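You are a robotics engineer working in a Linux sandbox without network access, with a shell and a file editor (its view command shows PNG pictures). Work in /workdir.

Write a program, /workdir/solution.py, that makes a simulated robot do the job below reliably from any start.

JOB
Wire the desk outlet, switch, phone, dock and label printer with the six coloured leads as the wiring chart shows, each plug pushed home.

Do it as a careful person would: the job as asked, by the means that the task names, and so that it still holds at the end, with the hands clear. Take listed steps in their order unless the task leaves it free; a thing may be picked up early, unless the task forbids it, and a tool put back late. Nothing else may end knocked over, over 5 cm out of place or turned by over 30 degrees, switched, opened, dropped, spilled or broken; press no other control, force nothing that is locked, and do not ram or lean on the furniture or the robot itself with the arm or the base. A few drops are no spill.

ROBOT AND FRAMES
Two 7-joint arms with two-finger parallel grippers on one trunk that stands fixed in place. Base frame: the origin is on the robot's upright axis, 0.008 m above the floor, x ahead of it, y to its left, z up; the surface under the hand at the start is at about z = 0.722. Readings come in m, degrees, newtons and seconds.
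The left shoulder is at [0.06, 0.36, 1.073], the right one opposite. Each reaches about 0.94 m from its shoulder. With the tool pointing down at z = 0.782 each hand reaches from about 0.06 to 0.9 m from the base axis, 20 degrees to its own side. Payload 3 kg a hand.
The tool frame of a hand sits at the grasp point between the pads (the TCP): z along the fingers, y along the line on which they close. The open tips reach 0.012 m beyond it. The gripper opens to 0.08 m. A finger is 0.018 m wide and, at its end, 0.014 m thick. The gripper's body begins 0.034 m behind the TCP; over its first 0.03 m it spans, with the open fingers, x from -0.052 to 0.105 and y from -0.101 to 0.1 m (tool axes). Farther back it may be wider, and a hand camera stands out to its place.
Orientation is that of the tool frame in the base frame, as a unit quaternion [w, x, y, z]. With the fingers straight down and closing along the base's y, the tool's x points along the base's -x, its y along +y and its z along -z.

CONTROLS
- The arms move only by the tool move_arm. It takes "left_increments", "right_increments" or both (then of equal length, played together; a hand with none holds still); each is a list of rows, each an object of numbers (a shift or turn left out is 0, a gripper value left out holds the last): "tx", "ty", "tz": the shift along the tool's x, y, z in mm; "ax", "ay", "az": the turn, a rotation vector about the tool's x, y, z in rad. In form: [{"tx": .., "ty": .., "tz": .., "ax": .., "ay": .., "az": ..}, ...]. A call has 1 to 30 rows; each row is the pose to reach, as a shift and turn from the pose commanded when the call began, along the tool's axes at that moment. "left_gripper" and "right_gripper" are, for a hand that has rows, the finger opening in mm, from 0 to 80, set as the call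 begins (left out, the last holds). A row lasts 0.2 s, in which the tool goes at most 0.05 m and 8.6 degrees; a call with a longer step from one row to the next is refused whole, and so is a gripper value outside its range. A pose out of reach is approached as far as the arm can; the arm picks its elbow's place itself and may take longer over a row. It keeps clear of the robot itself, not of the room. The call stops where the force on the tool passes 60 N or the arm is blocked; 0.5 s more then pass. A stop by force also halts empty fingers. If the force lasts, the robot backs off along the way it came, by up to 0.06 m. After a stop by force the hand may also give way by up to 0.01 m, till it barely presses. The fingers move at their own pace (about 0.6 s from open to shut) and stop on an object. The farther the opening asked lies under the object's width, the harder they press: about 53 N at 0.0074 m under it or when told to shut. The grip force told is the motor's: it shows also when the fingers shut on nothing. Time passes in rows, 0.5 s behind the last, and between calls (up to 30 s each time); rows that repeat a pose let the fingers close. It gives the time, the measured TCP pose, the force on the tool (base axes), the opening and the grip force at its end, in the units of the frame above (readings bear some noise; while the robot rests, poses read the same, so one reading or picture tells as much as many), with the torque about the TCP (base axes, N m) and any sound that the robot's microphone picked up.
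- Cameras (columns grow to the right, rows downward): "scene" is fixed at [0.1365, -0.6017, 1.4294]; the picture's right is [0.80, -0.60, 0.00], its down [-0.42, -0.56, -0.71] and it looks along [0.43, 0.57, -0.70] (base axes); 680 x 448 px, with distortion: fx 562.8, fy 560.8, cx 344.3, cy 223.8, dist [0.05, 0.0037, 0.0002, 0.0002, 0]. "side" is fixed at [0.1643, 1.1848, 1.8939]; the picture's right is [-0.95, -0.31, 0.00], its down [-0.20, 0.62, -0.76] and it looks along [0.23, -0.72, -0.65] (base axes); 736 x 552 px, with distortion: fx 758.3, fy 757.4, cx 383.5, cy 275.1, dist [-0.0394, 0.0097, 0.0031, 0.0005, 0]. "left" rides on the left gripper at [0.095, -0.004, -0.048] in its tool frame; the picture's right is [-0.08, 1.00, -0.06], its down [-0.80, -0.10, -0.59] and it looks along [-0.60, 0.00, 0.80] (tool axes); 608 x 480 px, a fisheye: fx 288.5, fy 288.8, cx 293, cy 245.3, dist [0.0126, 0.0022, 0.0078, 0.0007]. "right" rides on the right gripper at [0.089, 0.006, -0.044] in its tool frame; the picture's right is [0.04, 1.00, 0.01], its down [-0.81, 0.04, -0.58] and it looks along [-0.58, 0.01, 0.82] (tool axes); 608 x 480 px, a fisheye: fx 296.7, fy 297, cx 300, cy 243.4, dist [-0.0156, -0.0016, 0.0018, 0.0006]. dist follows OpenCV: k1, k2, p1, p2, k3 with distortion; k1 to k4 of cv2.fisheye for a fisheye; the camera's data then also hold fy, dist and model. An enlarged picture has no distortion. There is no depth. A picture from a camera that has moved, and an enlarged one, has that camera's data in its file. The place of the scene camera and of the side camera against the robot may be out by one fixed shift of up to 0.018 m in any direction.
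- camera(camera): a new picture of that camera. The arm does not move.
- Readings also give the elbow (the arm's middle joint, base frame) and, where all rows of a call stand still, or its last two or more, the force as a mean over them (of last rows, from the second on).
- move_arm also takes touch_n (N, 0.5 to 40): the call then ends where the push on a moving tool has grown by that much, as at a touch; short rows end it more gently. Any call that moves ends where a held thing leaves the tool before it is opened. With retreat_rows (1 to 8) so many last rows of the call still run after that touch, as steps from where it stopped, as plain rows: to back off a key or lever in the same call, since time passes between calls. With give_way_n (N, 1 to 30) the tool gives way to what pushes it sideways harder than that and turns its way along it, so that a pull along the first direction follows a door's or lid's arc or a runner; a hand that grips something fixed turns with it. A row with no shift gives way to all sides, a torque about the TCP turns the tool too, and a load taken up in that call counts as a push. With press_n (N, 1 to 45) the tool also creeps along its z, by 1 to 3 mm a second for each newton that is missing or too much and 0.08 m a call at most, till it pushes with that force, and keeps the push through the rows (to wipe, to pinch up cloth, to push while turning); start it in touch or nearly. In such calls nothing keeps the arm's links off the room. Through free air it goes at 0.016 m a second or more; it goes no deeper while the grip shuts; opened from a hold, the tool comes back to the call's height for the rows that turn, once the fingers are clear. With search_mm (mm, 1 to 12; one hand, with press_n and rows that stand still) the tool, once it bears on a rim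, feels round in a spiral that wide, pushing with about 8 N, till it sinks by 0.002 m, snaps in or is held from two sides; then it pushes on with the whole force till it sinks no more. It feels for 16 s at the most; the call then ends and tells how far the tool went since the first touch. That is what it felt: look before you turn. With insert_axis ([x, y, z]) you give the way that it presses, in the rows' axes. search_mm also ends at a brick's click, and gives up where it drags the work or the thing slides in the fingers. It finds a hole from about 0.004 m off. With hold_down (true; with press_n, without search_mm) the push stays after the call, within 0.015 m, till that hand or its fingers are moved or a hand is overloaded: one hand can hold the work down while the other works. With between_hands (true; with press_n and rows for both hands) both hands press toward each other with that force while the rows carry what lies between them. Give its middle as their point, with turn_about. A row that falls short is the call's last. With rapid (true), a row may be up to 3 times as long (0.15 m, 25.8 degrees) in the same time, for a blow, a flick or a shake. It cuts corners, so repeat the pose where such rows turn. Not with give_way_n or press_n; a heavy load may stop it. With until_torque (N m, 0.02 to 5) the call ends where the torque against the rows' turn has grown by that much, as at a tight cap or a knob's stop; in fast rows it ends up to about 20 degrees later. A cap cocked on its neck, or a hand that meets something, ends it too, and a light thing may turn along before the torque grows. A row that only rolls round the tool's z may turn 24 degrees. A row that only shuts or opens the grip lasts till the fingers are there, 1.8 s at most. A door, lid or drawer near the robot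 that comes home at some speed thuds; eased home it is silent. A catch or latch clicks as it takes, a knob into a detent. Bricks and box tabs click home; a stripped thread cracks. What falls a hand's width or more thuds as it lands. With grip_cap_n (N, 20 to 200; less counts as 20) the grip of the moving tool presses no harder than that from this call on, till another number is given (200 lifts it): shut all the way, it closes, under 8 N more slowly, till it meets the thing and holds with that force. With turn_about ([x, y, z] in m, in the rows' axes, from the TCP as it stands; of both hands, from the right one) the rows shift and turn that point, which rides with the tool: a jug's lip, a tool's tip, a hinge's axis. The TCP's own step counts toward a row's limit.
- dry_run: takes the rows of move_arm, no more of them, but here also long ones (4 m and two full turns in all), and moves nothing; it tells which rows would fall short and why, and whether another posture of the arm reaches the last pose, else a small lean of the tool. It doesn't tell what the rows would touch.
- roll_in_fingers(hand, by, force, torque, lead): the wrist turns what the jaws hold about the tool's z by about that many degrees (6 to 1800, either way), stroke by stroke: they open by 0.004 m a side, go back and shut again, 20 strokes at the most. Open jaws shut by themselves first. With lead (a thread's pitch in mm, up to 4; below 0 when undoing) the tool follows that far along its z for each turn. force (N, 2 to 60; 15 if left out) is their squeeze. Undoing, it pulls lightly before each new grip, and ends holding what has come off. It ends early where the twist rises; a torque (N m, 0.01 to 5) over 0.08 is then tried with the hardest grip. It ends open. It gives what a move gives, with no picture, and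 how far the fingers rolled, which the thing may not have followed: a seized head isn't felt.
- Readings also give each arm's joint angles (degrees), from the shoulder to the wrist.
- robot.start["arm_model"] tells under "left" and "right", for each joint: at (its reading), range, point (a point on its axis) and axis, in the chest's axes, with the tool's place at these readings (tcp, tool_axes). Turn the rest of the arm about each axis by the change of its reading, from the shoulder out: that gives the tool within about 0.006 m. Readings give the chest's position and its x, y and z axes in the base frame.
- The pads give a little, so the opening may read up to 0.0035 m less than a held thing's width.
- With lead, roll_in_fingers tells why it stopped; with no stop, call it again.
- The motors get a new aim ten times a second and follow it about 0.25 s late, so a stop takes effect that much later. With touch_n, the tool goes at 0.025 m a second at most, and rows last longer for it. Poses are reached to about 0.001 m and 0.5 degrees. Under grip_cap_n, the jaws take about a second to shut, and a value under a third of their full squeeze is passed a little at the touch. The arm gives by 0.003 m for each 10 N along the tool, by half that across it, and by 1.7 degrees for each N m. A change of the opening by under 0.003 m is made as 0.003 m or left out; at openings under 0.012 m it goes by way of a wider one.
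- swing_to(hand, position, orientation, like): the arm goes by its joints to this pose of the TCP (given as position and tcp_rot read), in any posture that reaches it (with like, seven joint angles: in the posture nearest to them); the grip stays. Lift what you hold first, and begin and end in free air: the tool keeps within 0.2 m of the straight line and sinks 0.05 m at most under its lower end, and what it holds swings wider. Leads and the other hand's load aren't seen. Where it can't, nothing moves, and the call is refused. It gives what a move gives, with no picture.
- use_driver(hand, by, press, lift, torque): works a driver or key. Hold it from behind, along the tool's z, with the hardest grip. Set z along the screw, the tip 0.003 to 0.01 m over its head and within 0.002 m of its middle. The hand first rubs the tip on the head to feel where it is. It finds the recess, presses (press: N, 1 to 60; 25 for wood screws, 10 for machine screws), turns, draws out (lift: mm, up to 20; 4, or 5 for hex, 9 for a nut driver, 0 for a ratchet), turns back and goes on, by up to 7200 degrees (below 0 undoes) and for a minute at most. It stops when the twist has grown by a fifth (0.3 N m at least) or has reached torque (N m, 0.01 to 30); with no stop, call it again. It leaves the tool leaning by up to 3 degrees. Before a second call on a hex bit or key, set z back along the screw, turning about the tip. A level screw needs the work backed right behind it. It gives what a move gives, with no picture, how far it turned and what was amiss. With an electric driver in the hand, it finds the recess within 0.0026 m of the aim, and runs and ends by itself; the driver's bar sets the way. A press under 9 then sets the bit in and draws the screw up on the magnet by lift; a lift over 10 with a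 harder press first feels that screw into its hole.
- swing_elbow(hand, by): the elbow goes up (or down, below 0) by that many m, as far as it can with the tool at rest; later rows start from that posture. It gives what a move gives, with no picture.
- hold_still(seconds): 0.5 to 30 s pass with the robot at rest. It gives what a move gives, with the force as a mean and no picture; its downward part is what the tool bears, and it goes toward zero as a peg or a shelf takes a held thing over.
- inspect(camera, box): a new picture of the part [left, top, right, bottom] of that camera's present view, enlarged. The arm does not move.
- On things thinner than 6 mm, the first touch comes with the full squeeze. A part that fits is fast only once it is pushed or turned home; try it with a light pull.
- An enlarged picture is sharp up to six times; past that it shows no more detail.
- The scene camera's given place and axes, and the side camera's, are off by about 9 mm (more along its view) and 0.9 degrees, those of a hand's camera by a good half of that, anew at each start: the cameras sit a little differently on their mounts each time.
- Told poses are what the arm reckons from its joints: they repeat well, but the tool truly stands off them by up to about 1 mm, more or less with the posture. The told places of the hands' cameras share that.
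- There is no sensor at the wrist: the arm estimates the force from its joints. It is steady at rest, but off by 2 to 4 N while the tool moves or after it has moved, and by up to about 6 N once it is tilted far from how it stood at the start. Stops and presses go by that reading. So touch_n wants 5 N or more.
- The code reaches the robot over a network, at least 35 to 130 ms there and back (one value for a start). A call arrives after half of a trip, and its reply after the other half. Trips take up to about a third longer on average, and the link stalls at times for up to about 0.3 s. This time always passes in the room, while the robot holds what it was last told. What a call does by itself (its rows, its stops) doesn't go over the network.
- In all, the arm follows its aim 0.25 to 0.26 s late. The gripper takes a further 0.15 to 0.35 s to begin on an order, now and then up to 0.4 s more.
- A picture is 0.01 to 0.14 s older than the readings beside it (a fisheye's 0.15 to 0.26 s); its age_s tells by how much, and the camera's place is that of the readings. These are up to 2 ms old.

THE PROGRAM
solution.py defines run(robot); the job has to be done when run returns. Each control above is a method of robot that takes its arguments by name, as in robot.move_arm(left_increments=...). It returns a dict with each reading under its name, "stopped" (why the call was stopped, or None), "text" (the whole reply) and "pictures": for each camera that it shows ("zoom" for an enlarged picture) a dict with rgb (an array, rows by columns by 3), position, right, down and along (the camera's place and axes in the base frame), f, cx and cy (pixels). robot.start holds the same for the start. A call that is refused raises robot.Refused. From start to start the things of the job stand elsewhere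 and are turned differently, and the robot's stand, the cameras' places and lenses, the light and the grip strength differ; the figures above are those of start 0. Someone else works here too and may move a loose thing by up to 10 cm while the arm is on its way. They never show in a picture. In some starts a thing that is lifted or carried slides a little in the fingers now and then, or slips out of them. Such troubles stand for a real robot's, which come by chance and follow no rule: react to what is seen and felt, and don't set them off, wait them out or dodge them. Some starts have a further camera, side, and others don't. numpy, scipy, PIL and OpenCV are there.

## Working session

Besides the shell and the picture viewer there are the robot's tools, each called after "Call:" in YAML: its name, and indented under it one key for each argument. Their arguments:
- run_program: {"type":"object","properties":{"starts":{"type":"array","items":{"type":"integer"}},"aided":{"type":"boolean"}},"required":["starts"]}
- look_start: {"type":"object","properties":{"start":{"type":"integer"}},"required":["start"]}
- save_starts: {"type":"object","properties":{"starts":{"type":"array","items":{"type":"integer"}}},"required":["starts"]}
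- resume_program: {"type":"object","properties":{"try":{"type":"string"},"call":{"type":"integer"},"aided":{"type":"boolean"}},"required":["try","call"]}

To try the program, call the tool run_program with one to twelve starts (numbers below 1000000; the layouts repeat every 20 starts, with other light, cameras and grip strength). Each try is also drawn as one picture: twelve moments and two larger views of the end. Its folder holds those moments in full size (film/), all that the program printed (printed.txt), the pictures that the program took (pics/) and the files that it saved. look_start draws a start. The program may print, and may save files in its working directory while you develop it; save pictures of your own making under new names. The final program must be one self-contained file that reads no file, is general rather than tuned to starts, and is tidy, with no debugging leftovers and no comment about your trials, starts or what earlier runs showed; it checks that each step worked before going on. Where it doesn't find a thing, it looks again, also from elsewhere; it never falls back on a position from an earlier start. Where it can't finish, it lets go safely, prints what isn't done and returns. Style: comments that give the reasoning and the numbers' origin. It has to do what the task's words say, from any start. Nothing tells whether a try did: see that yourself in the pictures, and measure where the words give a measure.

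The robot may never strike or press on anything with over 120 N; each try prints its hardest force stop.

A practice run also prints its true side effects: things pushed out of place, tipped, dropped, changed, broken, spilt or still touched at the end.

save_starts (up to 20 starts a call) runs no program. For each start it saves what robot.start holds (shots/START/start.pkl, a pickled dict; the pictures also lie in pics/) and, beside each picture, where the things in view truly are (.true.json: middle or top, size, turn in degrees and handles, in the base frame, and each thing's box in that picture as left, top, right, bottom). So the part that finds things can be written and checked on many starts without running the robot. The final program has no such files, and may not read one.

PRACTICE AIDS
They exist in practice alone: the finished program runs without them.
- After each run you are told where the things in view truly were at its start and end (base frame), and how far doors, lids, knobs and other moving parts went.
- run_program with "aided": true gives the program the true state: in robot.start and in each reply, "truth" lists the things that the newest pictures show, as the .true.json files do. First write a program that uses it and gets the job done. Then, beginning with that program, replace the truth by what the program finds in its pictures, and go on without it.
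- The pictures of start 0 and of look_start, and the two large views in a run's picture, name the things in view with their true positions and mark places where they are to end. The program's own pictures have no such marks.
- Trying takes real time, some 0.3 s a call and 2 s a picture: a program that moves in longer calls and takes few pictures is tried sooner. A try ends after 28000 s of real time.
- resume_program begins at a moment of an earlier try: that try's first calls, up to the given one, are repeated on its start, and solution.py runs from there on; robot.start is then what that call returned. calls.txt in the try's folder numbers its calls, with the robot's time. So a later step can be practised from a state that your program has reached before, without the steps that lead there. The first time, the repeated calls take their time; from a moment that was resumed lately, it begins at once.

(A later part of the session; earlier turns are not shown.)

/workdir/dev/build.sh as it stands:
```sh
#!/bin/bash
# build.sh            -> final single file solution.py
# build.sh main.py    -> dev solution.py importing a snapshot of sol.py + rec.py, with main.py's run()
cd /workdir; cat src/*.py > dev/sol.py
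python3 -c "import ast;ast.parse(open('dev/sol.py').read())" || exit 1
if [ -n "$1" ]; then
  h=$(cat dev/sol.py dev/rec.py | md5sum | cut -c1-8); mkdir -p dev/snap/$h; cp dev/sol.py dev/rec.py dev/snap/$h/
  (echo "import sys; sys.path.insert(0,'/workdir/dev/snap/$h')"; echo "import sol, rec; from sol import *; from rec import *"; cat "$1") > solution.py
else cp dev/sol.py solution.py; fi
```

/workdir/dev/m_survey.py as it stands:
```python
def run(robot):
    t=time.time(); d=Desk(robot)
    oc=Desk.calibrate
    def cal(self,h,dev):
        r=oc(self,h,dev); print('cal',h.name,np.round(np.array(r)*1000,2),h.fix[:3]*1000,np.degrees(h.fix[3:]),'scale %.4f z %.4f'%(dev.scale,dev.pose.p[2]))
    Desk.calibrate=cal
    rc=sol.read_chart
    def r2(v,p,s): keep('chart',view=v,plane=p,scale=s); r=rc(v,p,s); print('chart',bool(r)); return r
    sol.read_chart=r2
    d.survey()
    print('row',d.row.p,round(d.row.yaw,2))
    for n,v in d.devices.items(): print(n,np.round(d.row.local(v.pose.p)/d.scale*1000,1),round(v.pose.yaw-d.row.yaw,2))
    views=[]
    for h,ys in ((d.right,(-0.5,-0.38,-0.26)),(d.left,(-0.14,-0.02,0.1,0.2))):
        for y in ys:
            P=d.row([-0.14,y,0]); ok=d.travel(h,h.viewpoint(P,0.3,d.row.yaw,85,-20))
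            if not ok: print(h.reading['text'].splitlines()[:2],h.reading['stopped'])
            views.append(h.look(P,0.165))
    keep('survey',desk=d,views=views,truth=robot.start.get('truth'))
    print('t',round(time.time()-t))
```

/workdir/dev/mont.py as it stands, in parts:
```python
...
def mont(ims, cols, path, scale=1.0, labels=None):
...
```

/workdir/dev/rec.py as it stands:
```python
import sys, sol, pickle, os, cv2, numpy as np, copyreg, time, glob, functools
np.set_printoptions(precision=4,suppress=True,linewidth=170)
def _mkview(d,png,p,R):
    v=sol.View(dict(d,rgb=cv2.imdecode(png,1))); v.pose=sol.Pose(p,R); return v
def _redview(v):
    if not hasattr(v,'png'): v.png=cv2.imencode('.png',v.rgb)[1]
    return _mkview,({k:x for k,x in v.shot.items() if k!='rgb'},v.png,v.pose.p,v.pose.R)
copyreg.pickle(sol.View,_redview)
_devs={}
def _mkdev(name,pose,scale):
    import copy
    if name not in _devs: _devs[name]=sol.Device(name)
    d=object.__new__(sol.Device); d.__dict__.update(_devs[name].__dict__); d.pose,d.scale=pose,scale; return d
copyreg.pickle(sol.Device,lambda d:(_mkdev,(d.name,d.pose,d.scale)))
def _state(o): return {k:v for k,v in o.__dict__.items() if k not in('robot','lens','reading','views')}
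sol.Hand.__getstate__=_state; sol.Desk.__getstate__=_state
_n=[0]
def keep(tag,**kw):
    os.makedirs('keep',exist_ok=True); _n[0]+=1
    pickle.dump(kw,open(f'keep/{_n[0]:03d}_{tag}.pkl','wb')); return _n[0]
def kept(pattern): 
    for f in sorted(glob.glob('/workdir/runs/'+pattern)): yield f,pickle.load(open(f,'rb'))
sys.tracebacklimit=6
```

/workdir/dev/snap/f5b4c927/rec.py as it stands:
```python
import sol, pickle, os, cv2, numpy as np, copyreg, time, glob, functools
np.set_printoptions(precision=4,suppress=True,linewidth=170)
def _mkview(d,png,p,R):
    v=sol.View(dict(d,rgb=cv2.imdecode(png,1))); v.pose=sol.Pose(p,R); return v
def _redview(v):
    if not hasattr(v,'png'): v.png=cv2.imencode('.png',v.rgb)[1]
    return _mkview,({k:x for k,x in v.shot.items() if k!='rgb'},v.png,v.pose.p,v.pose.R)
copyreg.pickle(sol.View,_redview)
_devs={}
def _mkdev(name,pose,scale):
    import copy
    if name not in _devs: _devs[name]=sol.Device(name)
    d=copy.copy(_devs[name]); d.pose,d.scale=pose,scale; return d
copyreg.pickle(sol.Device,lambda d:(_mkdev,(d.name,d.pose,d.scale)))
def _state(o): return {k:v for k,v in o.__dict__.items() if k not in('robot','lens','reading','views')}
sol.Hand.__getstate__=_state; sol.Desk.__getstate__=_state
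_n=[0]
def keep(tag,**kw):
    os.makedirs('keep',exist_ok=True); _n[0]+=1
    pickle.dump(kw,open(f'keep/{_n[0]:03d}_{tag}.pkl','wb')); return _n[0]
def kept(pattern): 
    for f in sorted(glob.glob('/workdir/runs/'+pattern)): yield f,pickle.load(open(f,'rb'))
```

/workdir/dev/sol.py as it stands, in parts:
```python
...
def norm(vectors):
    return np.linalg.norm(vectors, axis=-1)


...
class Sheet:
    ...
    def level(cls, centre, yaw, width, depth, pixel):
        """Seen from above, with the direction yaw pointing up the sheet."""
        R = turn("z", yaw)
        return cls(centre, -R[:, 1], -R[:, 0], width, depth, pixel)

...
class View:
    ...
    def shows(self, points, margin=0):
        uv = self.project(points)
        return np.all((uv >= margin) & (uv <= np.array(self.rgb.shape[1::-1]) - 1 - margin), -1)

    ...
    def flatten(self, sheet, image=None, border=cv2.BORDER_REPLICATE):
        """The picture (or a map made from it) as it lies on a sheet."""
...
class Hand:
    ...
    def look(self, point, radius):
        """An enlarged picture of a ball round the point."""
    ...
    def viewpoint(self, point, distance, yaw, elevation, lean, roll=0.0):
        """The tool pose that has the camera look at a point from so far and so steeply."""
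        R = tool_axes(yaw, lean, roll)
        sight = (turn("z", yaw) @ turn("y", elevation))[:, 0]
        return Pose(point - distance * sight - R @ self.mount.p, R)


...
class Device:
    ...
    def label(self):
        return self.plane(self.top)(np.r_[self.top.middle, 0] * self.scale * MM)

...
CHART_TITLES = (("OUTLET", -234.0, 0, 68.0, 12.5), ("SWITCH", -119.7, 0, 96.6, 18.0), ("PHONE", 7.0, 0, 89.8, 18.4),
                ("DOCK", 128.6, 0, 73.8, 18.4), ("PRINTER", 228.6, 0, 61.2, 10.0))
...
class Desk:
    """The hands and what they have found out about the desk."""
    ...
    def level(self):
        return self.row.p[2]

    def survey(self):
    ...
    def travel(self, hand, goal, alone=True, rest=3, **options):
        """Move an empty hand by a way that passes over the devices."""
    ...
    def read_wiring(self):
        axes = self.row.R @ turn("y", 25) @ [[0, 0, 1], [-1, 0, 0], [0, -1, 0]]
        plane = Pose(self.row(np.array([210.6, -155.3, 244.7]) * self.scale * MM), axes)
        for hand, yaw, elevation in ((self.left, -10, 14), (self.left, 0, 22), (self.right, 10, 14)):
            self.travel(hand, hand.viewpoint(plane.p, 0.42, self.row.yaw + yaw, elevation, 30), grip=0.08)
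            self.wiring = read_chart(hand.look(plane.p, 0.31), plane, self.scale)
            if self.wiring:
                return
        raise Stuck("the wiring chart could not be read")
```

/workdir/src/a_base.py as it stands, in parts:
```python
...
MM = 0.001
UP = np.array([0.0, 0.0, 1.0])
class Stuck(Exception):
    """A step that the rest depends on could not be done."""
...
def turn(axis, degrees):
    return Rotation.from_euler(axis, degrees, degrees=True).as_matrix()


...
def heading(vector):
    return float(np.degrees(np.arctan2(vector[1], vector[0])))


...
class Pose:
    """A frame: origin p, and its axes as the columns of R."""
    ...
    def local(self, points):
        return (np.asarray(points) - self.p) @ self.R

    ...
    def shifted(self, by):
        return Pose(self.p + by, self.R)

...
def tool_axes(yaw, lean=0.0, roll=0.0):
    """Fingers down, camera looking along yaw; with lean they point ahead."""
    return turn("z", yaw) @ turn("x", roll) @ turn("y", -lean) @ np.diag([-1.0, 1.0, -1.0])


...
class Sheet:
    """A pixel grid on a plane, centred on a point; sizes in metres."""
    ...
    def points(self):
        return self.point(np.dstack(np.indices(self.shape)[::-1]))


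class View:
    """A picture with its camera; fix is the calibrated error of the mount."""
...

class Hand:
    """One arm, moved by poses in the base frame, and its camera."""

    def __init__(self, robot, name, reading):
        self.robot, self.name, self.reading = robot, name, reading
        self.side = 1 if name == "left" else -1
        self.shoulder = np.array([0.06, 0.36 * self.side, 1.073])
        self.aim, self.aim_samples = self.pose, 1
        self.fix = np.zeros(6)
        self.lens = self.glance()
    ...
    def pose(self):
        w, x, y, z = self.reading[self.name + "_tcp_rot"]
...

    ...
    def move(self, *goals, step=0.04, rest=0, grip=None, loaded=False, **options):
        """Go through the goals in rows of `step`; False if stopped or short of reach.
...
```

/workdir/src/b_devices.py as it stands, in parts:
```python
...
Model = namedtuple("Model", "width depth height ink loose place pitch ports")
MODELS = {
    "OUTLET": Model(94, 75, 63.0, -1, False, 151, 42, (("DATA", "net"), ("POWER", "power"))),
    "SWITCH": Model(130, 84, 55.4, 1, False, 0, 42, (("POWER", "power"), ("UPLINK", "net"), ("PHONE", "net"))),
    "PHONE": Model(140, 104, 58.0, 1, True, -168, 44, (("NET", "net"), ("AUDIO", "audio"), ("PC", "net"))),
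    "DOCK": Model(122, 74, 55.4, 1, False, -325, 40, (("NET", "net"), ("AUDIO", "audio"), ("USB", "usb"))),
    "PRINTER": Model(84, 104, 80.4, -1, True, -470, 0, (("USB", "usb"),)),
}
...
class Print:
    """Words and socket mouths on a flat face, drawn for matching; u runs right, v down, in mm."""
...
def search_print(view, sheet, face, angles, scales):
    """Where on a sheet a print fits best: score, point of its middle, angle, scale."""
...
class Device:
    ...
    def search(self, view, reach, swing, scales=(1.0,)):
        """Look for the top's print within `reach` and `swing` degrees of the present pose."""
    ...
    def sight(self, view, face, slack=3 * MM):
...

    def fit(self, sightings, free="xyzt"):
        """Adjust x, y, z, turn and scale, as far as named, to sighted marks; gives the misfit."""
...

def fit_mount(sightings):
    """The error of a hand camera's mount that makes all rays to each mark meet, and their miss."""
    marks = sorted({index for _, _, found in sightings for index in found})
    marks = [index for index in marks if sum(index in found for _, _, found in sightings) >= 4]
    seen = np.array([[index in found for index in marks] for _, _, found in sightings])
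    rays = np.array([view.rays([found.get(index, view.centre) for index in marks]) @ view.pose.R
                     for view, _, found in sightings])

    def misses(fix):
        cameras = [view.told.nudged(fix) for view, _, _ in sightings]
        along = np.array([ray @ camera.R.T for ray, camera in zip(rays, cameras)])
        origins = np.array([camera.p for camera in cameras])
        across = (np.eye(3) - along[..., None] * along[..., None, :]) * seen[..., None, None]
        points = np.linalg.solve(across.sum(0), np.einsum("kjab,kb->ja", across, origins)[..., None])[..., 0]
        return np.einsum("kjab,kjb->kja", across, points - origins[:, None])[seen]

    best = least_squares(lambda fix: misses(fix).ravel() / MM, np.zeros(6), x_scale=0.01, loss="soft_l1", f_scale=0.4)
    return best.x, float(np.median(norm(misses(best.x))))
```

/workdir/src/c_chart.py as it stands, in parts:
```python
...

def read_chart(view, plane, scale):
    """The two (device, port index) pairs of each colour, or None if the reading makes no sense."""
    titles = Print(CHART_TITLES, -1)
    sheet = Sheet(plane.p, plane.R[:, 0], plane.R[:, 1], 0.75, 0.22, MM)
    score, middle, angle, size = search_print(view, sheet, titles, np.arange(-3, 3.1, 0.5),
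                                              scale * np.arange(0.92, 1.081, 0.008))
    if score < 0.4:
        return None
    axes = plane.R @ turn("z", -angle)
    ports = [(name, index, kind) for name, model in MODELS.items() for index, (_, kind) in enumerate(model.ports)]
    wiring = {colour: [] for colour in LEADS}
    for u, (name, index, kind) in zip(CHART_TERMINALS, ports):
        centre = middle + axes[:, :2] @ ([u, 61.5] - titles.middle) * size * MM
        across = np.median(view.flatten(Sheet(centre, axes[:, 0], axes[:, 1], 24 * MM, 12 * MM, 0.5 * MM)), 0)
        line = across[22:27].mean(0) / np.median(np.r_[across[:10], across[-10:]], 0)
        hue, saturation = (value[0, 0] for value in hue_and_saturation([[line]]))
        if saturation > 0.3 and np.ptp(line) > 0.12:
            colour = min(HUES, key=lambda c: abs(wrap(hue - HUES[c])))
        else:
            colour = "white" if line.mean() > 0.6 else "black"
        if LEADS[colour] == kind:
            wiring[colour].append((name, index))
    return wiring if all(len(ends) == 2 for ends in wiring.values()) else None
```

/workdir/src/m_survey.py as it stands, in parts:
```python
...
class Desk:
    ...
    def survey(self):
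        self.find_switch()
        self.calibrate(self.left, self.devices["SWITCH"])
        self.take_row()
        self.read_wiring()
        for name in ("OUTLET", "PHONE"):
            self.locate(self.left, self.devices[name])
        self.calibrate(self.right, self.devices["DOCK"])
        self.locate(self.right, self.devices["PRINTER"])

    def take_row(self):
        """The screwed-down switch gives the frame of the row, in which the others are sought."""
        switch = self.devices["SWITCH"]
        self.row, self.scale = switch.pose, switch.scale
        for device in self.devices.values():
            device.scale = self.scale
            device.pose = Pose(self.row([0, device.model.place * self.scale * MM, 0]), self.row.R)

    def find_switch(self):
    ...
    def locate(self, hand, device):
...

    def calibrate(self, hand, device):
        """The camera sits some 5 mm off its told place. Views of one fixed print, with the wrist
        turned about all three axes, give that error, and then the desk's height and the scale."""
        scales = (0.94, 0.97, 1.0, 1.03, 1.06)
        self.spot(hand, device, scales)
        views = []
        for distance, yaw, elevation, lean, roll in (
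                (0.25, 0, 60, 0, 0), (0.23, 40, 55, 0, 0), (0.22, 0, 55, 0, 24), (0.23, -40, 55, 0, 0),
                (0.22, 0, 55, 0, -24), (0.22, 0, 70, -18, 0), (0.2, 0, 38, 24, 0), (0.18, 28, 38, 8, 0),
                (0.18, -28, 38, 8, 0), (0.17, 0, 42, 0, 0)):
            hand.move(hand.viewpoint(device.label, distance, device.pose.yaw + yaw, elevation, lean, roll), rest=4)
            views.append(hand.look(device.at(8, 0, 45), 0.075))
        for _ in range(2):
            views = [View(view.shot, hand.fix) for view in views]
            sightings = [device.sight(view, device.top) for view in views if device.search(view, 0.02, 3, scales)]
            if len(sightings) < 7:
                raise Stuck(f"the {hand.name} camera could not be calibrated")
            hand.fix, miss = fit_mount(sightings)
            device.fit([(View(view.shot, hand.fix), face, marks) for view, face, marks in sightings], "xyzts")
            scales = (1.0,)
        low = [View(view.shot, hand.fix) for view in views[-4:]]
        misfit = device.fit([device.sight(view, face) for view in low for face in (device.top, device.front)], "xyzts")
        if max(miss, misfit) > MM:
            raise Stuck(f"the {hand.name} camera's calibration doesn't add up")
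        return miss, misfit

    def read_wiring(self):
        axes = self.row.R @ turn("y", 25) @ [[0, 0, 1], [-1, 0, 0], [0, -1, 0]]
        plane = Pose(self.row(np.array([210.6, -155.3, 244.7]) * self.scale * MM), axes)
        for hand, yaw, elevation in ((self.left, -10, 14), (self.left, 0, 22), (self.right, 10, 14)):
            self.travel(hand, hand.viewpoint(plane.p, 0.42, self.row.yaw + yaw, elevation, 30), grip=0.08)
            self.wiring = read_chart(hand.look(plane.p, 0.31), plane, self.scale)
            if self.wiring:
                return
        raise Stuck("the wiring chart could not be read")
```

View /workdir/v/a.png

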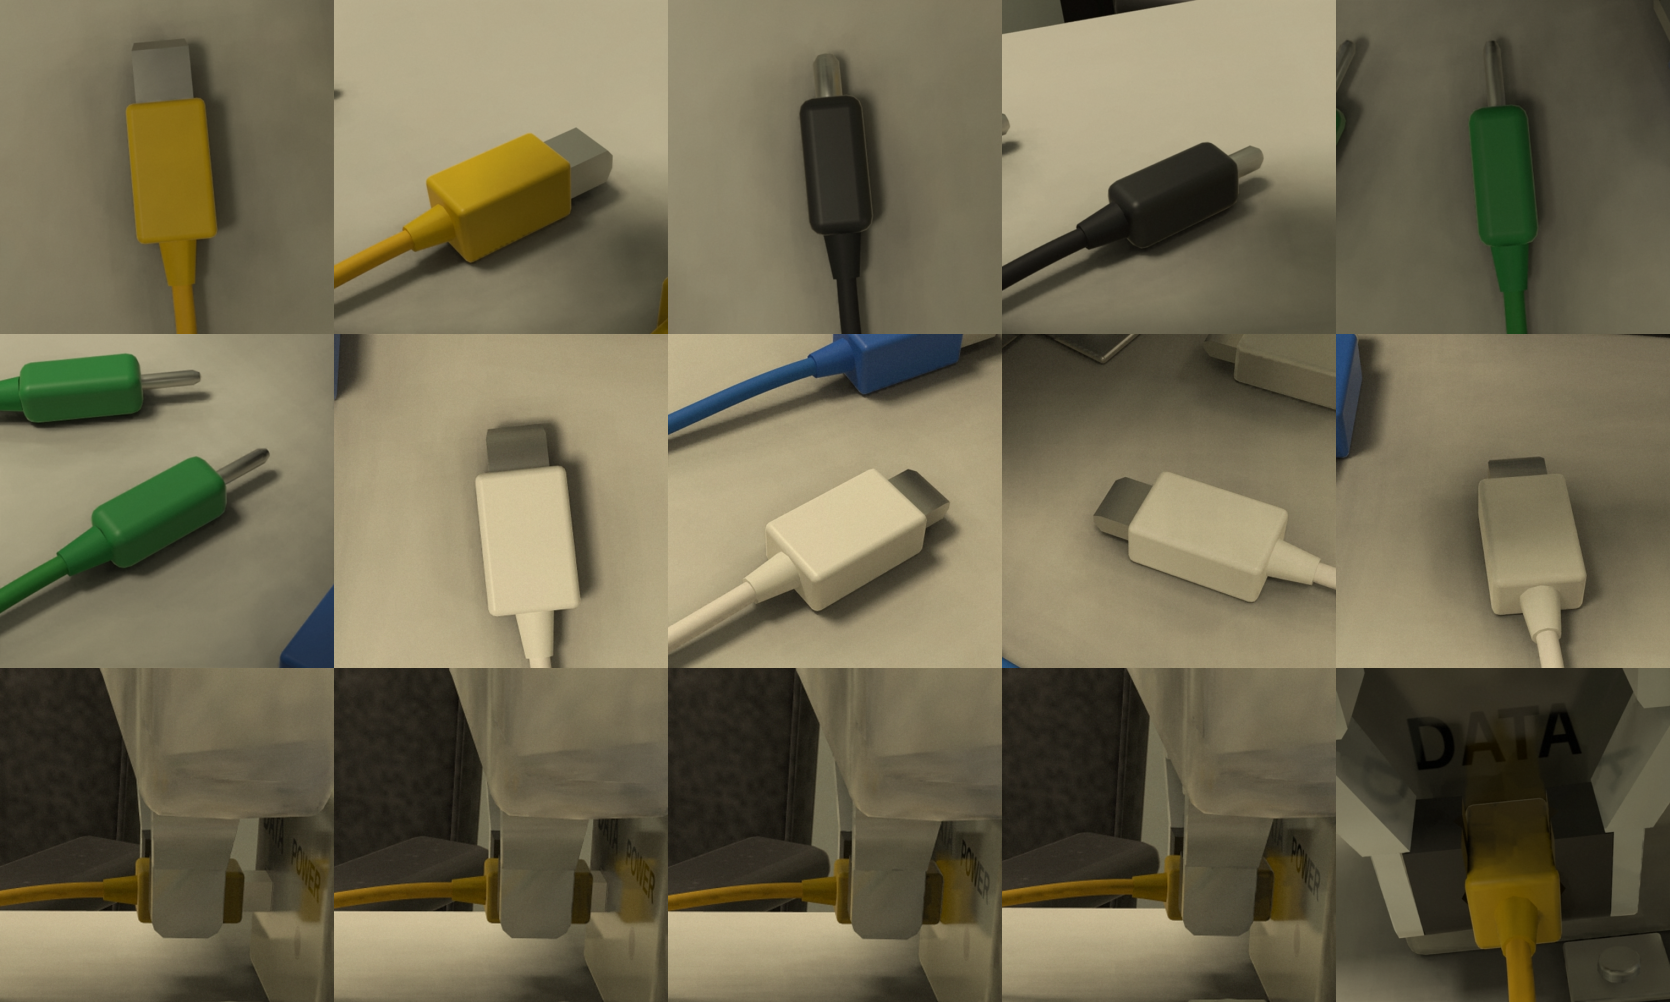

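```bash
cd /workdir && python3 - <<'E'
import re
p='src/b_devices.py'; s=open(p).read()
s=s.replace('"OUTLET": Model(94, 75, 63.0, -1, False, 151,','"OUTLET": Model(94, 75, 63.0, -1, False, 155,').replace('True, -168,','True, -180,').replace('False, -325,','False, -335,').replace('True, -470,','True, -465,')
s=s.replace('''def fit_mount(sightings):
    """The error of a hand camera's mount that makes all rays to each mark meet, and their miss."""''','''def fit_mount(sightings, height=None):
    """The error of a hand camera's mount that makes all rays to each mark meet, and their miss.

    Pictures fix the error along the fingers poorly; a height of the marks, felt by touch, does it well."""''')
s=s.replace('''        return np.einsum("kjab,kjb->kja", across, points - origins[:, None])[seen]''','''        if height is not None:
            points[:, 2] = height
        return np.einsum("kjab,kjb->kja", across, points - origins[:, None])[seen]''')
open(p,'w').write(s)
p='src/a_base.py'; s=open(p).read()
s=s.replace('''class Hand:
''','''# The finger tips meet a surface with the TCP this far from it.
TIPS = 12.5 * MM


class Hand:
''')
open(p,'w').write(s)
p='src/m_survey.py'; s=open(p).read()
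s=s.replace("device.model.place * self.scale * MM","device.model.place * MM")
s=s.replace('''        self.locate(self.right, self.devices["PRINTER"])
''','''        self.locate(self.right, self.devices["PRINTER"])
        # The line through the outer screwed-down devices gives the row's direction to 0.1 degrees.
        axes = turn("z", heading(self.devices["OUTLET"].pose.p - self.devices["DOCK"].pose.p) - 90)
        self.row = Pose(self.row.p, axes)
        self.scale = (self.devices["SWITCH"].scale + self.devices["DOCK"].scale) / 2
        for device in self.devices.values():
            device.scale = self.scale
            if not device.model.loose:
                device.pose = Pose(device.pose.p, axes)
''')
s=s.replace("(0.23, 40, 55, 0, 0), (0.22, 0, 55, 0, 24), (0.23, -40, 55, 0, 0)","(0.2, 60, 55, 0, 0), (0.22, 0, 55, 0, 24), (0.2, -60, 55, 0, 0)")
old=s[s.index("        for _ in range(2):\n            views = [View"):s.index("        low = [View")]
s=s.replace(old,'''        height = None
        for _ in range(2):
            views = [View(view.shot, hand.fix) for view in views]
            sightings = [device.sight(view, device.top) for view in views if device.search(view, 0.02, 3, scales)]
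            if len(sightings) < 7:
                raise Stuck(f"the {hand.name} camera could not be calibrated")
            hand.fix, miss = fit_mount(sightings, height)
            device.fit([(View(view.shot, hand.fix), face, marks) for view, face, marks in sightings], "xyzts")
            height, scales = height or self.feel_top(hand, device), (1.0,)
''')
s=s.replace('''    def read_wiring(self):''','''    def feel_top(self, hand, device):
        """The height of a device's top, by a light touch of the shut fingers on its print."""
        on_top = Pose(device.label + TIPS * UP, tool_axes(device.pose.yaw))
        hand.move(on_top.shifted(0.05 * UP), on_top.shifted(9 * MM * UP), step=0.02, grip=0.004, rest=4)
        touched = not hand.move(on_top.shifted(-10 * MM * UP), step=MM, touch_n=7, loaded=True)
        height = hand.pose.p[2] - TIPS
        hand.move(on_top.shifted(0.05 * UP), rest=3)
        if not touched:
            raise Stuck(f"the {device.name.lower()} was not felt where it was seen")
        return height

    def read_wiring(self):''')
s=s.replace("np.array([210.6, -155.3, 244.7]) * self.scale * MM","[0.215, -0.16, 0.25]")
open(p,'w').write(s)
E
cat > dev/t2.py <<'E'
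import sys; sys.path.insert(0,'/workdir/dev')
from rec import *; from sol import *; from mont import mont
for (f,d),(g,e) in zip(kept('009_*/keep/*chart*'),kept('009_*/keep/*survey*')):
    plane=d['plane']; titles = Print(CHART_TITLES, -1)
    sheet = Sheet(plane.p, plane.R[:, 0], plane.R[:, 1], 0.75, 0.22, MM)
    r=search_print(d['view'], sheet, titles, np.arange(-3, 3.1, 0.5), np.arange(0.92, 1.1, 0.008))
    print(round(d['scale'],3),round(r[0],2),e['desk'].row.local(r[1]),r[2:])
E
dev/build.sh dev/m_survey.py; python3 dev/t2.py 2>&1 | tail
```

```text
1.029 0.82 [ 0.2171 -0.1551  0.2526] (np.float64(0.0), np.float64(1.032))
1.016 0.83 [ 0.2153 -0.1542  0.2514] (np.float64(0.0), np.float64(1.024))
0.964 0.82 [ 0.2102 -0.1542  0.2513] (np.float64(0.0), np.float64(1.016))
0.997 0.86 [ 0.2138 -0.1548  0.2523] (np.float64(0.0), np.float64(1.024))
```

```bash
cd /workdir && python3 - <<'E'
p='src/c_chart.py'; s=open(p).read()
s=s.replace("def read_chart(view, plane, scale):","def read_chart(view, plane):").replace("""np.arange(-3, 3.1, 0.5),
                                              scale * np.arange(0.92, 1.081, 0.008))""","""np.arange(-2, 2.1, 0.5),
                                              np.arange(0.96, 1.09, 0.008))""")
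open(p,'w').write(s)
p='src/m_survey.py'; s=open(p).read()
s=s.replace("plane, self.scale)","plane)").replace("[0.215, -0.16, 0.25]","[0.215, -0.155, 0.252]")
open(p,'w').write(s)
E
cat > dev/m_survey.py <<'E'
def run(robot):
    t=time.time(); d=Desk(robot)
    oc=Desk.calibrate
    def cal(self,h,dev):
        r=oc(self,h,dev); log('cal',h.name,np.round(np.array(r)*1000,2),h.fix[:3]*1000,'scale %.4f z %.4f'%(dev.scale,dev.pose.p[2]))
    Desk.calibrate=cal
    of=Desk.feel_top
    def ft(self,h,dev):
        r=of(self,h,dev); log('felt-seen %.1f'%((r-dev.label[2])*1000)); return r
    Desk.feel_top=ft
    d.survey()
    log('row',d.row.p,round(d.row.yaw,2))
    for n,v in d.devices.items(): log(n,np.round(d.row.local(v.pose.p)*1000,1),round(v.pose.yaw-d.row.yaw,2))
    views=[]
    for h,ys in ((d.right,(-0.5,-0.38,-0.26)),(d.left,(-0.14,-0.02,0.1,0.2))):
        for y in ys:
            P=d.row([-0.14,y,0]); ok=d.travel(h,h.viewpoint(P,0.3,d.row.yaw,85,-20),grip=0.08)
            if not ok: log(h.reading['text'].splitlines()[:2],h.reading['stopped'])
            views.append(h.look(P,0.165))
    keep('survey',desk=d,views=views,truth=robot.start.get('truth'))
    log('t',round(time.time()-t))
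E
cat >> dev/rec.py <<'E'
def log(*a):
    with open('log.txt','a') as f: print(*a,file=f)
E
dev/build.sh dev/m_survey.py
```

```text
(no output)
```

Call:
run_program:
  starts: [4,5,6,7,8,9,10,11]
  aided: true

```text
start 4: the program ran to its end; ended at 117 s after 85 calls; force stops 0; side effects: none; picture: runs/010_start4/film.png
truly, at the start (base frame, m): yellow lead middle [0.417, 0.117, 0.728]; yellow plug middle [0.475, 0.122, 0.729], turned -135.0 degrees; yellow plug middle [0.549, 0.11, 0.73], turned -109.0 degrees; black lead middle [0.454, 0.325, 0.725]; black plug middle [0.565, 0.257, 0.728], turned -131.0 degrees; black plug middle [0.489, 0.238, 0.728], turned -127.0 degrees; blue lead middle [0.474, -0.153, 0.727]; blue plug middle [0.526, -0.065, 0.729], turned -68.0 degrees; blue plug middle [0.592, -0.109, 0.729], turned -53.0 degrees; green lead middle [0.434, -0.055, 0.725]; green plug middle [0.506, 0.02, 0.728], turned -50.0 degrees; green plug middle [0.555, -0.028, 0.728], turned -68.0 degrees; red lead middle [0.47, -0.409, 0.726]; red plug middle [0.53, -0.323, 0.729], turned -61.0 degrees; red plug middle [0.6, -0.39, 0.729], turned -60.0 degrees; white lead middle [0.487, -0.144, 0.727]
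truly, at the end (base frame, m): yellow lead middle [0.417, 0.117, 0.728]; yellow plug middle [0.475, 0.122, 0.729], turned -135.0 degrees; yellow plug middle [0.549, 0.11, 0.73], turned -109.0 degrees; black lead middle [0.454, 0.325, 0.725]; black plug middle [0.565, 0.257, 0.728], turned -131.0 degrees; black plug middle [0.489, 0.238, 0.728], turned -127.0 degrees; blue lead middle [0.474, -0.153, 0.727]; blue plug middle [0.526, -0.065, 0.729], turned -68.0 degrees; blue plug middle [0.592, -0.109, 0.729], turned -53.0 degrees; green lead middle [0.434, -0.055, 0.725]; green plug middle [0.506, 0.02, 0.728], turned -50.0 degrees; green plug middle [0.555, -0.028, 0.728], turned -68.0 degrees; red lead middle [0.47, -0.409, 0.726]; red plug middle [0.53, -0.323, 0.729], turned -61.0 degrees; red plug middle [0.6, -0.39, 0.729], turned -60.0 degrees; white lead middle [0.487, -0.144, 0.727]

start 5: the program ran to its end; ended at 123 s after 85 calls; force stops 0; side effects: none; picture: runs/010_start5/film.png
truly, at the start (base frame, m): yellow lead middle [0.366, 0.309, 0.727]; yellow plug middle [0.479, 0.333, 0.731], turned -102.0 degrees; yellow plug middle [0.469, 0.293, 0.731], turned -74.0 degrees; black lead middle [0.317, 0.385, 0.727]; black plug middle [0.378, 0.453, 0.73], turned -47.0 degrees; black plug middle [0.434, 0.429, 0.73], turned -62.0 degrees; blue lead middle [0.417, 0.052, 0.727]; blue plug middle [0.505, 0.124, 0.731], turned -66.0 degrees; blue plug middle [0.529, 0.069, 0.731], turned -66.0 degrees; green lead middle [0.44, 0.157, 0.727]; green plug middle [0.477, 0.249, 0.729], turned -39.0 degrees; green plug middle [0.57, 0.2, 0.729], turned -64.0 degrees; red lead middle [0.345, -0.065, 0.725]; red plug middle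 [0.437, -0.094, 0.731], turned -141.0 degrees; red plug middle [0.43, -0.158, 0.731], turned -129.0 degrees; white lead middle [0.429, 0.005, 0.729]
truly, at the end (base frame, m): yellow lead middle [0.366, 0.309, 0.727]; yellow plug middle [0.479, 0.333, 0.731], turned -102.0 degrees; yellow plug middle [0.469, 0.293, 0.731], turned -74.0 degrees; black lead middle [0.317, 0.385, 0.727]; black plug middle [0.378, 0.453, 0.73], turned -47.0 degrees; black plug middle [0.434, 0.429, 0.73], turned -62.0 degrees; blue lead middle [0.417, 0.052, 0.727]; blue plug middle [0.505, 0.124, 0.731], turned -66.0 degrees; blue plug middle [0.529, 0.069, 0.731], turned -66.0 degrees; green lead middle [0.44, 0.157, 0.727]; green plug middle [0.477, 0.249, 0.729], turned -39.0 degrees; green plug middle [0.57, 0.2, 0.729], turned -64.0 degrees; red lead middle [0.345, -0.065, 0.725]; red plug middle [0.437, -0.094, 0.731], turned -141.0 degrees; red plug middle [0.43, -0.158, 0.731], turned -129.0 degrees; white lead middle [0.429, 0.005, 0.729]

start 6: the program ran to its end; ended at 119 s after 85 calls; force stops 0; side effects: none; picture: runs/010_start6/film.png
truly, at the start (base frame, m): yellow lead middle [0.506, 0.223, 0.724]; yellow plug middle [0.6, 0.31, 0.727], turned -53.0 degrees; yellow plug middle [0.604, 0.237, 0.727], turned -58.0 degrees; black lead middle [0.497, 0.344, 0.723]; black plug middle [0.576, 0.391, 0.726], turned -89.0 degrees; black plug middle [0.622, 0.342, 0.726], turned -99.0 degrees; blue lead middle [0.502, 0.042, 0.724]; blue plug middle [0.619, 0.088, 0.727], turned -92.0 degrees; blue plug middle [0.601, -0.023, 0.727], turned -97.0 degrees; green lead middle [0.547, 0.185, 0.724]; green plug middle [0.644, 0.218,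 0.726], turned -94.0 degrees; green plug middle [0.667, 0.175, 0.726], turned -86.0 degrees; red lead middle [0.544, -0.26, 0.724]; red plug middle [0.654, -0.23, 0.727], turned -90.0 degrees; red plug middle [0.654, -0.29, 0.727], turned -90.0 degrees; white lead middle [0.527, -0.056, 0.723]
truly, at the end (base frame, m): yellow lead middle [0.506, 0.223, 0.724]; yellow plug middle [0.6, 0.31, 0.727], turned -53.0 degrees; yellow plug middle [0.604, 0.237, 0.727], turned -58.0 degrees; black lead middle [0.497, 0.344, 0.723]; black plug middle [0.576, 0.391, 0.726], turned -89.0 degrees; black plug middle [0.622, 0.342, 0.726], turned -99.0 degrees; blue lead middle [0.502, 0.042, 0.724]; blue plug middle [0.619, 0.088, 0.727], turned -92.0 degrees; blue plug middle [0.601, -0.023, 0.727], turned -97.0 degrees; green lead middle [0.547, 0.185, 0.724]; green plug middle [0.644, 0.218, 0.726], turned -94.0 degrees; green plug middle [0.667, 0.175, 0.726], turned -86.0 degrees; red lead middle [0.544, -0.26, 0.724]; red plug middle [0.654, -0.23, 0.727], turned -90.0 degrees; red plug middle [0.654, -0.29, 0.727], turned -90.0 degrees; white lead middle [0.527, -0.056, 0.723]

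start 7: the program ran to its end; ended at 128 s after 87 calls; force stops 0; side effects: none; picture: runs/010_start7/film.png
truly, at the start (base frame, m): yellow lead middle [0.614, 0.124, 0.724]; yellow plug middle [0.748, 0.162, 0.728], turned -82.0 degrees; yellow plug middle [0.685, 0.047, 0.728], turned -88.0 degrees; black lead middle [0.629, 0.269, 0.724]; black plug middle [0.748, 0.274, 0.727], turned -100.0 degrees; black plug middle [0.716, 0.202, 0.727], turned -112.0 degrees; blue lead middle [0.546, -0.166, 0.724]; blue plug middle [0.599, -0.113, 0.728], turned -91.0 degrees; blue plug middle [0.685, -0.147, 0.728], turned -76.0 degrees; green lead middle [0.498, -0.064, 0.724]; green plug middle [0.596, -0.012, 0.726], turned -61.0 degrees; green plug middle [0.614, -0.085, 0.726], turned -94.0 degrees; red lead middle [0.521, -0.42, 0.724]; red plug middle [0.592, -0.362, 0.728], turned -75.0 degrees; red plug middle [0.657, -0.439, 0.728], turned -91.0 degrees; white lead middle [0.563, -0.248, 0.724]
truly, at the end (base frame, m): yellow lead middle [0.614, 0.124, 0.724]; yellow plug middle [0.748, 0.162, 0.728], turned -82.0 degrees; yellow plug middle [0.685, 0.047, 0.728], turned -88.0 degrees; black lead middle [0.629, 0.269, 0.724]; black plug middle [0.748, 0.274, 0.727], turned -100.0 degrees; black plug middle [0.716, 0.202, 0.727], turned -112.0 degrees; blue lead middle [0.546, -0.166, 0.724]; blue plug middle [0.599, -0.113, 0.728], turned -91.0 degrees; blue plug middle [0.685, -0.147, 0.728], turned -76.0 degrees; green lead middle [0.498, -0.064, 0.724]; green plug middle [0.596, -0.012, 0.726], turned -61.0 degrees; green plug middle [0.614, -0.085, 0.726], turned -94.0 degrees; red lead middle [0.521, -0.42, 0.724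]; red plug middle [0.592, -0.362, 0.728], turned -75.0 degrees; red plug middle [0.657, -0.439, 0.728], turned -91.0 degrees; white lead middle [0.563, -0.248, 0.724]

start 8: the program ran to its end; ended at 124 s after 85 calls; force stops 0; side effects: none; picture: runs/010_start8/film.png
truly, at the start (base frame, m): yellow lead middle [0.567, 0.133, 0.739]; yellow plug middle [0.621, 0.232, 0.742], turned -43.0 degrees; yellow plug middle [0.69, 0.15, 0.742], turned -82.0 degrees; black lead middle [0.568, 0.335, 0.739]; black plug middle [0.665, 0.275, 0.741], turned -137.0 degrees; black plug middle [0.639, 0.27, 0.741], turned -108.0 degrees; blue lead middle [0.555, -0.022, 0.744]; blue plug middle [0.654, -0.024, 0.744], turned -101.0 degrees; blue plug middle [0.653, -0.057, 0.742], turned -98.0 degrees; green lead middle [0.556, 0.041, 0.74]; green plug middle [0.659, 0.111, 0.741], turned -51.0 degrees; green plug middle [0.661, 0.023, 0.741], turned -82.0 degrees; red lead middle [0.609, -0.26, 0.739]; red plug middle [0.73, -0.28, 0.742], turned -108.0 degrees; red plug middle [0.691, -0.316, 0.742], turned -117.0 degrees; white lead middle [0.587, -0.172, 0.738]
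truly, at the end (base frame, m): yellow lead middle [0.567, 0.133, 0.739]; yellow plug middle [0.621, 0.232, 0.742], turned -43.0 degrees; yellow plug middle [0.69, 0.15, 0.742], turned -82.0 degrees; black lead middle [0.568, 0.335, 0.739]; black plug middle [0.665, 0.275, 0.741], turned -137.0 degrees; black plug middle [0.639, 0.27, 0.741], turned -108.0 degrees; blue lead middle [0.555, -0.022, 0.744]; blue plug middle [0.654, -0.024, 0.744], turned -101.0 degrees; blue plug middle [0.653, -0.057, 0.742], turned -98.0 degrees; green lead middle [0.556, 0.041, 0.74]; green plug middle [0.659, 0.111, 0.741], turned -51.0 degrees; green plug middle [0.661, 0.023, 0.741], turned -82.0 degrees; red lead middle [0.609, -0.26, 0.739]; red plug middle [0.73, -0.28, 0.742], turned -108.0 degrees; red plug middle [0.691, -0.316, 0.742], turned -117.0 degrees; white lead middle [0.587, -0.172, 0.738]

start 9: the program ran to its end; ended at 119 s after 85 calls; force stops 0; side effects: none; picture: runs/010_start9/film.png
truly, at the start (base frame, m): yellow lead middle [0.366, 0.246, 0.724]; yellow plug middle [0.453, 0.256, 0.727], turned -119.0 degrees; yellow plug middle [0.491, 0.22, 0.727], turned -93.0 degrees; black lead middle [0.389, 0.369, 0.723]; black plug middle [0.507, 0.349, 0.726], turned -112.0 degrees; black plug middle [0.469, 0.301, 0.726], turned -104.0 degrees; blue lead middle [0.43, -0.013, 0.724]; blue plug middle [0.545, 0.033, 0.727], turned -81.0 degrees; blue plug middle [0.532, -0.029, 0.728], turned -76.0 degrees; green lead middle [0.394, 0.105, 0.723]; green plug middle [0.489, 0.131, 0.726], turned -99.0 degrees; green plug middle [0.514, 0.105, 0.726], turned -75.0 degrees; red lead middle [0.396, -0.213, 0.724]; red plug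 middle [0.471, -0.182, 0.727], turned -128.0 degrees; red plug middle [0.519, -0.203, 0.727], turned -73.0 degrees; white lead middle [0.426, -0.086, 0.724]
truly, at the end (base frame, m): yellow lead middle [0.366, 0.246, 0.724]; yellow plug middle [0.453, 0.256, 0.727], turned -119.0 degrees; yellow plug middle [0.491, 0.22, 0.727], turned -93.0 degrees; black lead middle [0.389, 0.369, 0.723]; black plug middle [0.507, 0.349, 0.726], turned -112.0 degrees; black plug middle [0.469, 0.301, 0.726], turned -104.0 degrees; blue lead middle [0.43, -0.013, 0.724]; blue plug middle [0.545, 0.033, 0.727], turned -81.0 degrees; blue plug middle [0.532, -0.029, 0.728], turned -76.0 degrees; green lead middle [0.394, 0.105, 0.723]; green plug middle [0.489, 0.131, 0.726], turned -99.0 degrees; green plug middle [0.514, 0.105, 0.726], turned -75.0 degrees; red lead middle [0.396, -0.213, 0.724]; red plug middle [0.471, -0.182, 0.727], turned -128.0 degrees; red plug middle [0.519, -0.203, 0.727], turned -73.0 degrees; white lead middle [0.426, -0.086, 0.724]

start 10: the program ran to its end; ended at 120 s after 85 calls; force stops 0; side effects: none; picture: runs/010_start10/film.png
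truly, at the start (base frame, m): yellow lead middle [0.501, 0.127, 0.732]; yellow plug middle [0.614, 0.137, 0.736], turned -101.0 degrees; yellow plug middle [0.603, 0.078, 0.736], turned -100.0 degrees; black lead middle [0.533, 0.261, 0.732]; black plug middle [0.639, 0.214, 0.735], turned -123.0 degrees; black plug middle [0.606, 0.195, 0.735], turned -109.0 degrees; blue lead middle [0.596, 0.01, 0.733]; blue plug middle [0.716, 0.0, 0.736], turned -148.0 degrees; blue plug middle [0.619, -0.128, 0.736], turned -155.0 degrees; green lead middle [0.571, 0.094, 0.733]; green plug middle [0.71, 0.111, 0.734], turned -92.0 degrees; green plug middle [0.626, 0.029, 0.734], turned -72.0 degrees; red lead middle [0.501, -0.368, 0.732]; red plug middle [0.596, -0.363, 0.736], turned -111.0 degrees; red plug middle [0.619, -0.406, 0.736], turned -99.0 degrees; white lead middle [0.51, -0.258, 0.735]
truly, at the end (base frame, m): yellow lead middle [0.501, 0.127, 0.732]; yellow plug middle [0.614, 0.137, 0.736], turned -101.0 degrees; yellow plug middle [0.603, 0.078, 0.736], turned -100.0 degrees; black lead middle [0.533, 0.261, 0.732]; black plug middle [0.639, 0.214, 0.735], turned -123.0 degrees; black plug middle [0.606, 0.195, 0.735], turned -109.0 degrees; blue lead middle [0.596, 0.01, 0.733]; blue plug middle [0.716, 0.0, 0.736], turned -148.0 degrees; blue plug middle [0.619, -0.128, 0.736], turned -155.0 degrees; green lead middle [0.571, 0.094, 0.733]; green plug middle [0.71, 0.111, 0.734], turned -92.0 degrees; green plug middle [0.626, 0.029, 0.734], turned -72.0 degrees; red lead middle [0.501, -0.368, 0.732]; red plug middle [0.596, -0.363, 0.736], turned -111.0 degrees; red plug middle [0.619, -0.406, 0.736], turned -99.0 degrees; white lead middle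 [0.51, -0.258, 0.735]

start 11: the program ran to its end; ended at 123 s after 85 calls; force stops 0; side effects: none; picture: runs/010_start11/film.png
truly, at the start (base frame, m): yellow lead middle [0.527, 0.124, 0.727]; yellow plug middle [0.623, 0.199, 0.729], turned -65.0 degrees; yellow plug middle [0.632, 0.133, 0.729], turned -62.0 degrees; black lead middle [0.419, 0.223, 0.725]; black plug middle [0.488, 0.283, 0.728], turned -96.0 degrees; black plug middle [0.55, 0.217, 0.728], turned -81.0 degrees; blue lead middle [0.463, -0.112, 0.727]; blue plug middle [0.562, -0.098, 0.729], turned -106.0 degrees; blue plug middle [0.578, -0.123, 0.729], turned -70.0 degrees; green lead middle [0.48, 0.039, 0.725]; green plug middle [0.563, 0.039, 0.728], turned -119.0 degrees; green plug middle [0.588, -0.047, 0.728], turned -119.0 degrees; red lead middle [0.452, -0.365, 0.725]; red plug middle [0.579, -0.326, 0.729], turned -82.0 degrees; red plug middle [0.533, -0.424, 0.729], turned -73.0 degrees; white lead middle [0.487, -0.143, 0.725]
truly, at the end (base frame, m): yellow lead middle [0.527, 0.124, 0.727]; yellow plug middle [0.623, 0.199, 0.729], turned -65.0 degrees; yellow plug middle [0.632, 0.133, 0.729], turned -62.0 degrees; black lead middle [0.419, 0.223, 0.725]; black plug middle [0.488, 0.283, 0.728], turned -96.0 degrees; black plug middle [0.55, 0.217, 0.728], turned -81.0 degrees; blue lead middle [0.463, -0.112, 0.727]; blue plug middle [0.562, -0.098, 0.729], turned -106.0 degrees; blue plug middle [0.578, -0.123, 0.729], turned -70.0 degrees; green lead middle [0.48, 0.039, 0.725]; green plug middle [0.563, 0.039, 0.728], turned -119.0 degrees; green plug middle [0.588, -0.047, 0.728], turned -119.0 degrees; red lead middle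 [0.452, -0.365, 0.725]; red plug middle [0.579, -0.326, 0.729], turned -82.0 degrees; red plug middle [0.533, -0.424, 0.729], turned -73.0 degrees; white lead middle [0.487, -0.143, 0.725]
```

```bash
cd /workdir && for s in 4 5 6 7 8 9 10 11; do echo "== $s $(grep -E 'felt|cal|PHONE|PRINTER|DOCK|^\[' runs/010_start$s/log.txt | sed -E 's/\[[-0-9. ]+\] scale/scale/' | tr '\n' ';' | tr -s ' ')"; done
cat > dev/t2.py <<'E'
import sys; sys.path.insert(0,'/workdir/dev')
from rec import *; from sol import *; from mont import mont
def mosaic(d,px=1.2*MM):
    desk=d['desk']; sh=Sheet.level(desk.row([-0.11,-0.15,0.006]),desk.row.yaw,0.98,0.36,px)
    P=sh.points(); out=np.zeros(sh.shape+(3,),np.float32); best=np.full(sh.shape,9.)
    for v in d['views']:
        im=v.flatten(sh); ok=v.shows(P); dist=np.where(ok,norm((P-v.pose.p)[...,:2]),9)
        im*=150/np.median(im[ok],0); m=dist<best; out[m]=im[m]; best=np.minimum(best,dist)
    return sh,np.clip(out,0,255).astype(np.uint8)[...,::-1].copy()
if __name__=='__main__':
    L=list(kept('010_*/keep/*survey*'))
    mont([mosaic(d)[1] for f,d in L],2,'v/a.png',1,[f.split('/')[3] for f,d in L])
E
python3 dev/t2.py 2>&1 | tail
```

```text
== 4 felt-seen 1.3;cal left [0.14 0.18] scale 1.0146 z 0.7231;felt-seen -0.1;cal right [0.14 0.2 ] scale 1.0101 z 0.7220;PHONE [ -12.9 -194.9 0. ] -1.95;DOCK [ -0.1 -335.3 -1.1] 0.0;PRINTER [ -43.4 -481. 0. ] 2.21;
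== 5 felt-seen 0.2;cal left [0.15 0.21] scale 1.0419 z 0.7240;felt-seen 0.4;cal right [0.13 0.21] scale 1.0392 z 0.7237;PHONE [ -13.8 -173.4 0. ] -10.57;DOCK [ -0.1 -334.2 -0.2] 0.0;PRINTER [ -41. -473.4 0. ] -6.43;
== 6 felt-seen -0.2;cal left [0.13 0.19] scale 1.0096 z 0.7208;felt-seen 0.1;cal right [0.1 0.21] scale 1.0127 z 0.7205;PHONE [ -2.8 -168. 0. ] 2.19;DOCK [ -0.1 -335.5 -0.2] 0.0;PRINTER [ -6.9 -446. 0. ] -16.38;
== 7 felt-seen -0.6;cal left [0.11 0.17] scale 1.0003 z 0.7203;felt-seen 0.4;cal right [0.1 0.19] scale 0.9907 z 0.7219;PHONE [ -8.2 -164.9 0. ] -0.28;DOCK [ -0.1 -336. 1.6] 0.0;PRINTER [ -0.1 -452.3 0. ] -5.53;
== 8 felt-seen -0.3;cal left [0.13 0.22] scale 0.9770 z 0.7367;felt-seen -0.7;cal right [0.14 0.18] scale 0.9800 z 0.7357;PHONE [ -11.4 -168.9 0. ] 13.26;DOCK [ -0. -333.8 -1. ] 0.0;PRINTER [ -13. -488.3 0. ] 26.19;
== 9 felt-seen 0.2;cal left [0.12 0.25] scale 1.0353 z 0.7209;felt-seen 0.4;cal right [0.11 0.2 ] scale 1.0308 z 0.7207;PHONE [ -0.9 -170.2 0. ] 0.15;DOCK [ -0.2 -333.9 -0.2] 0.0;PRINTER [ -16.1 -456.3 0. ] -19.44;
== 10 felt-seen -3.2;cal left [0.14 0.18] scale 1.0009 z 0.7298;felt-seen -0.2;cal right [0.13 0.17] scale 1.0039 z 0.7286;PHONE [ -6.2 -176.3 0. ] -3.3;DOCK [ -0.2 -335.8 -1.2] 0.0;PRINTER [ -24.2 -496.8 0. ] 5.76;
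== 11 felt-seen -0.5;cal left [0.12 0.2 ] scale 1.0206 z 0.7217;felt-seen -0.6;cal right [0.1 0.19] scale 1.0126 z 0.7225;PHONE [ -27.4 -192.6 0. ] -1.96;DOCK [ -0.4 -335.2 0.8] 0.0;PRINTER [ 0.8 -475.4 0. ] -0.26;
```

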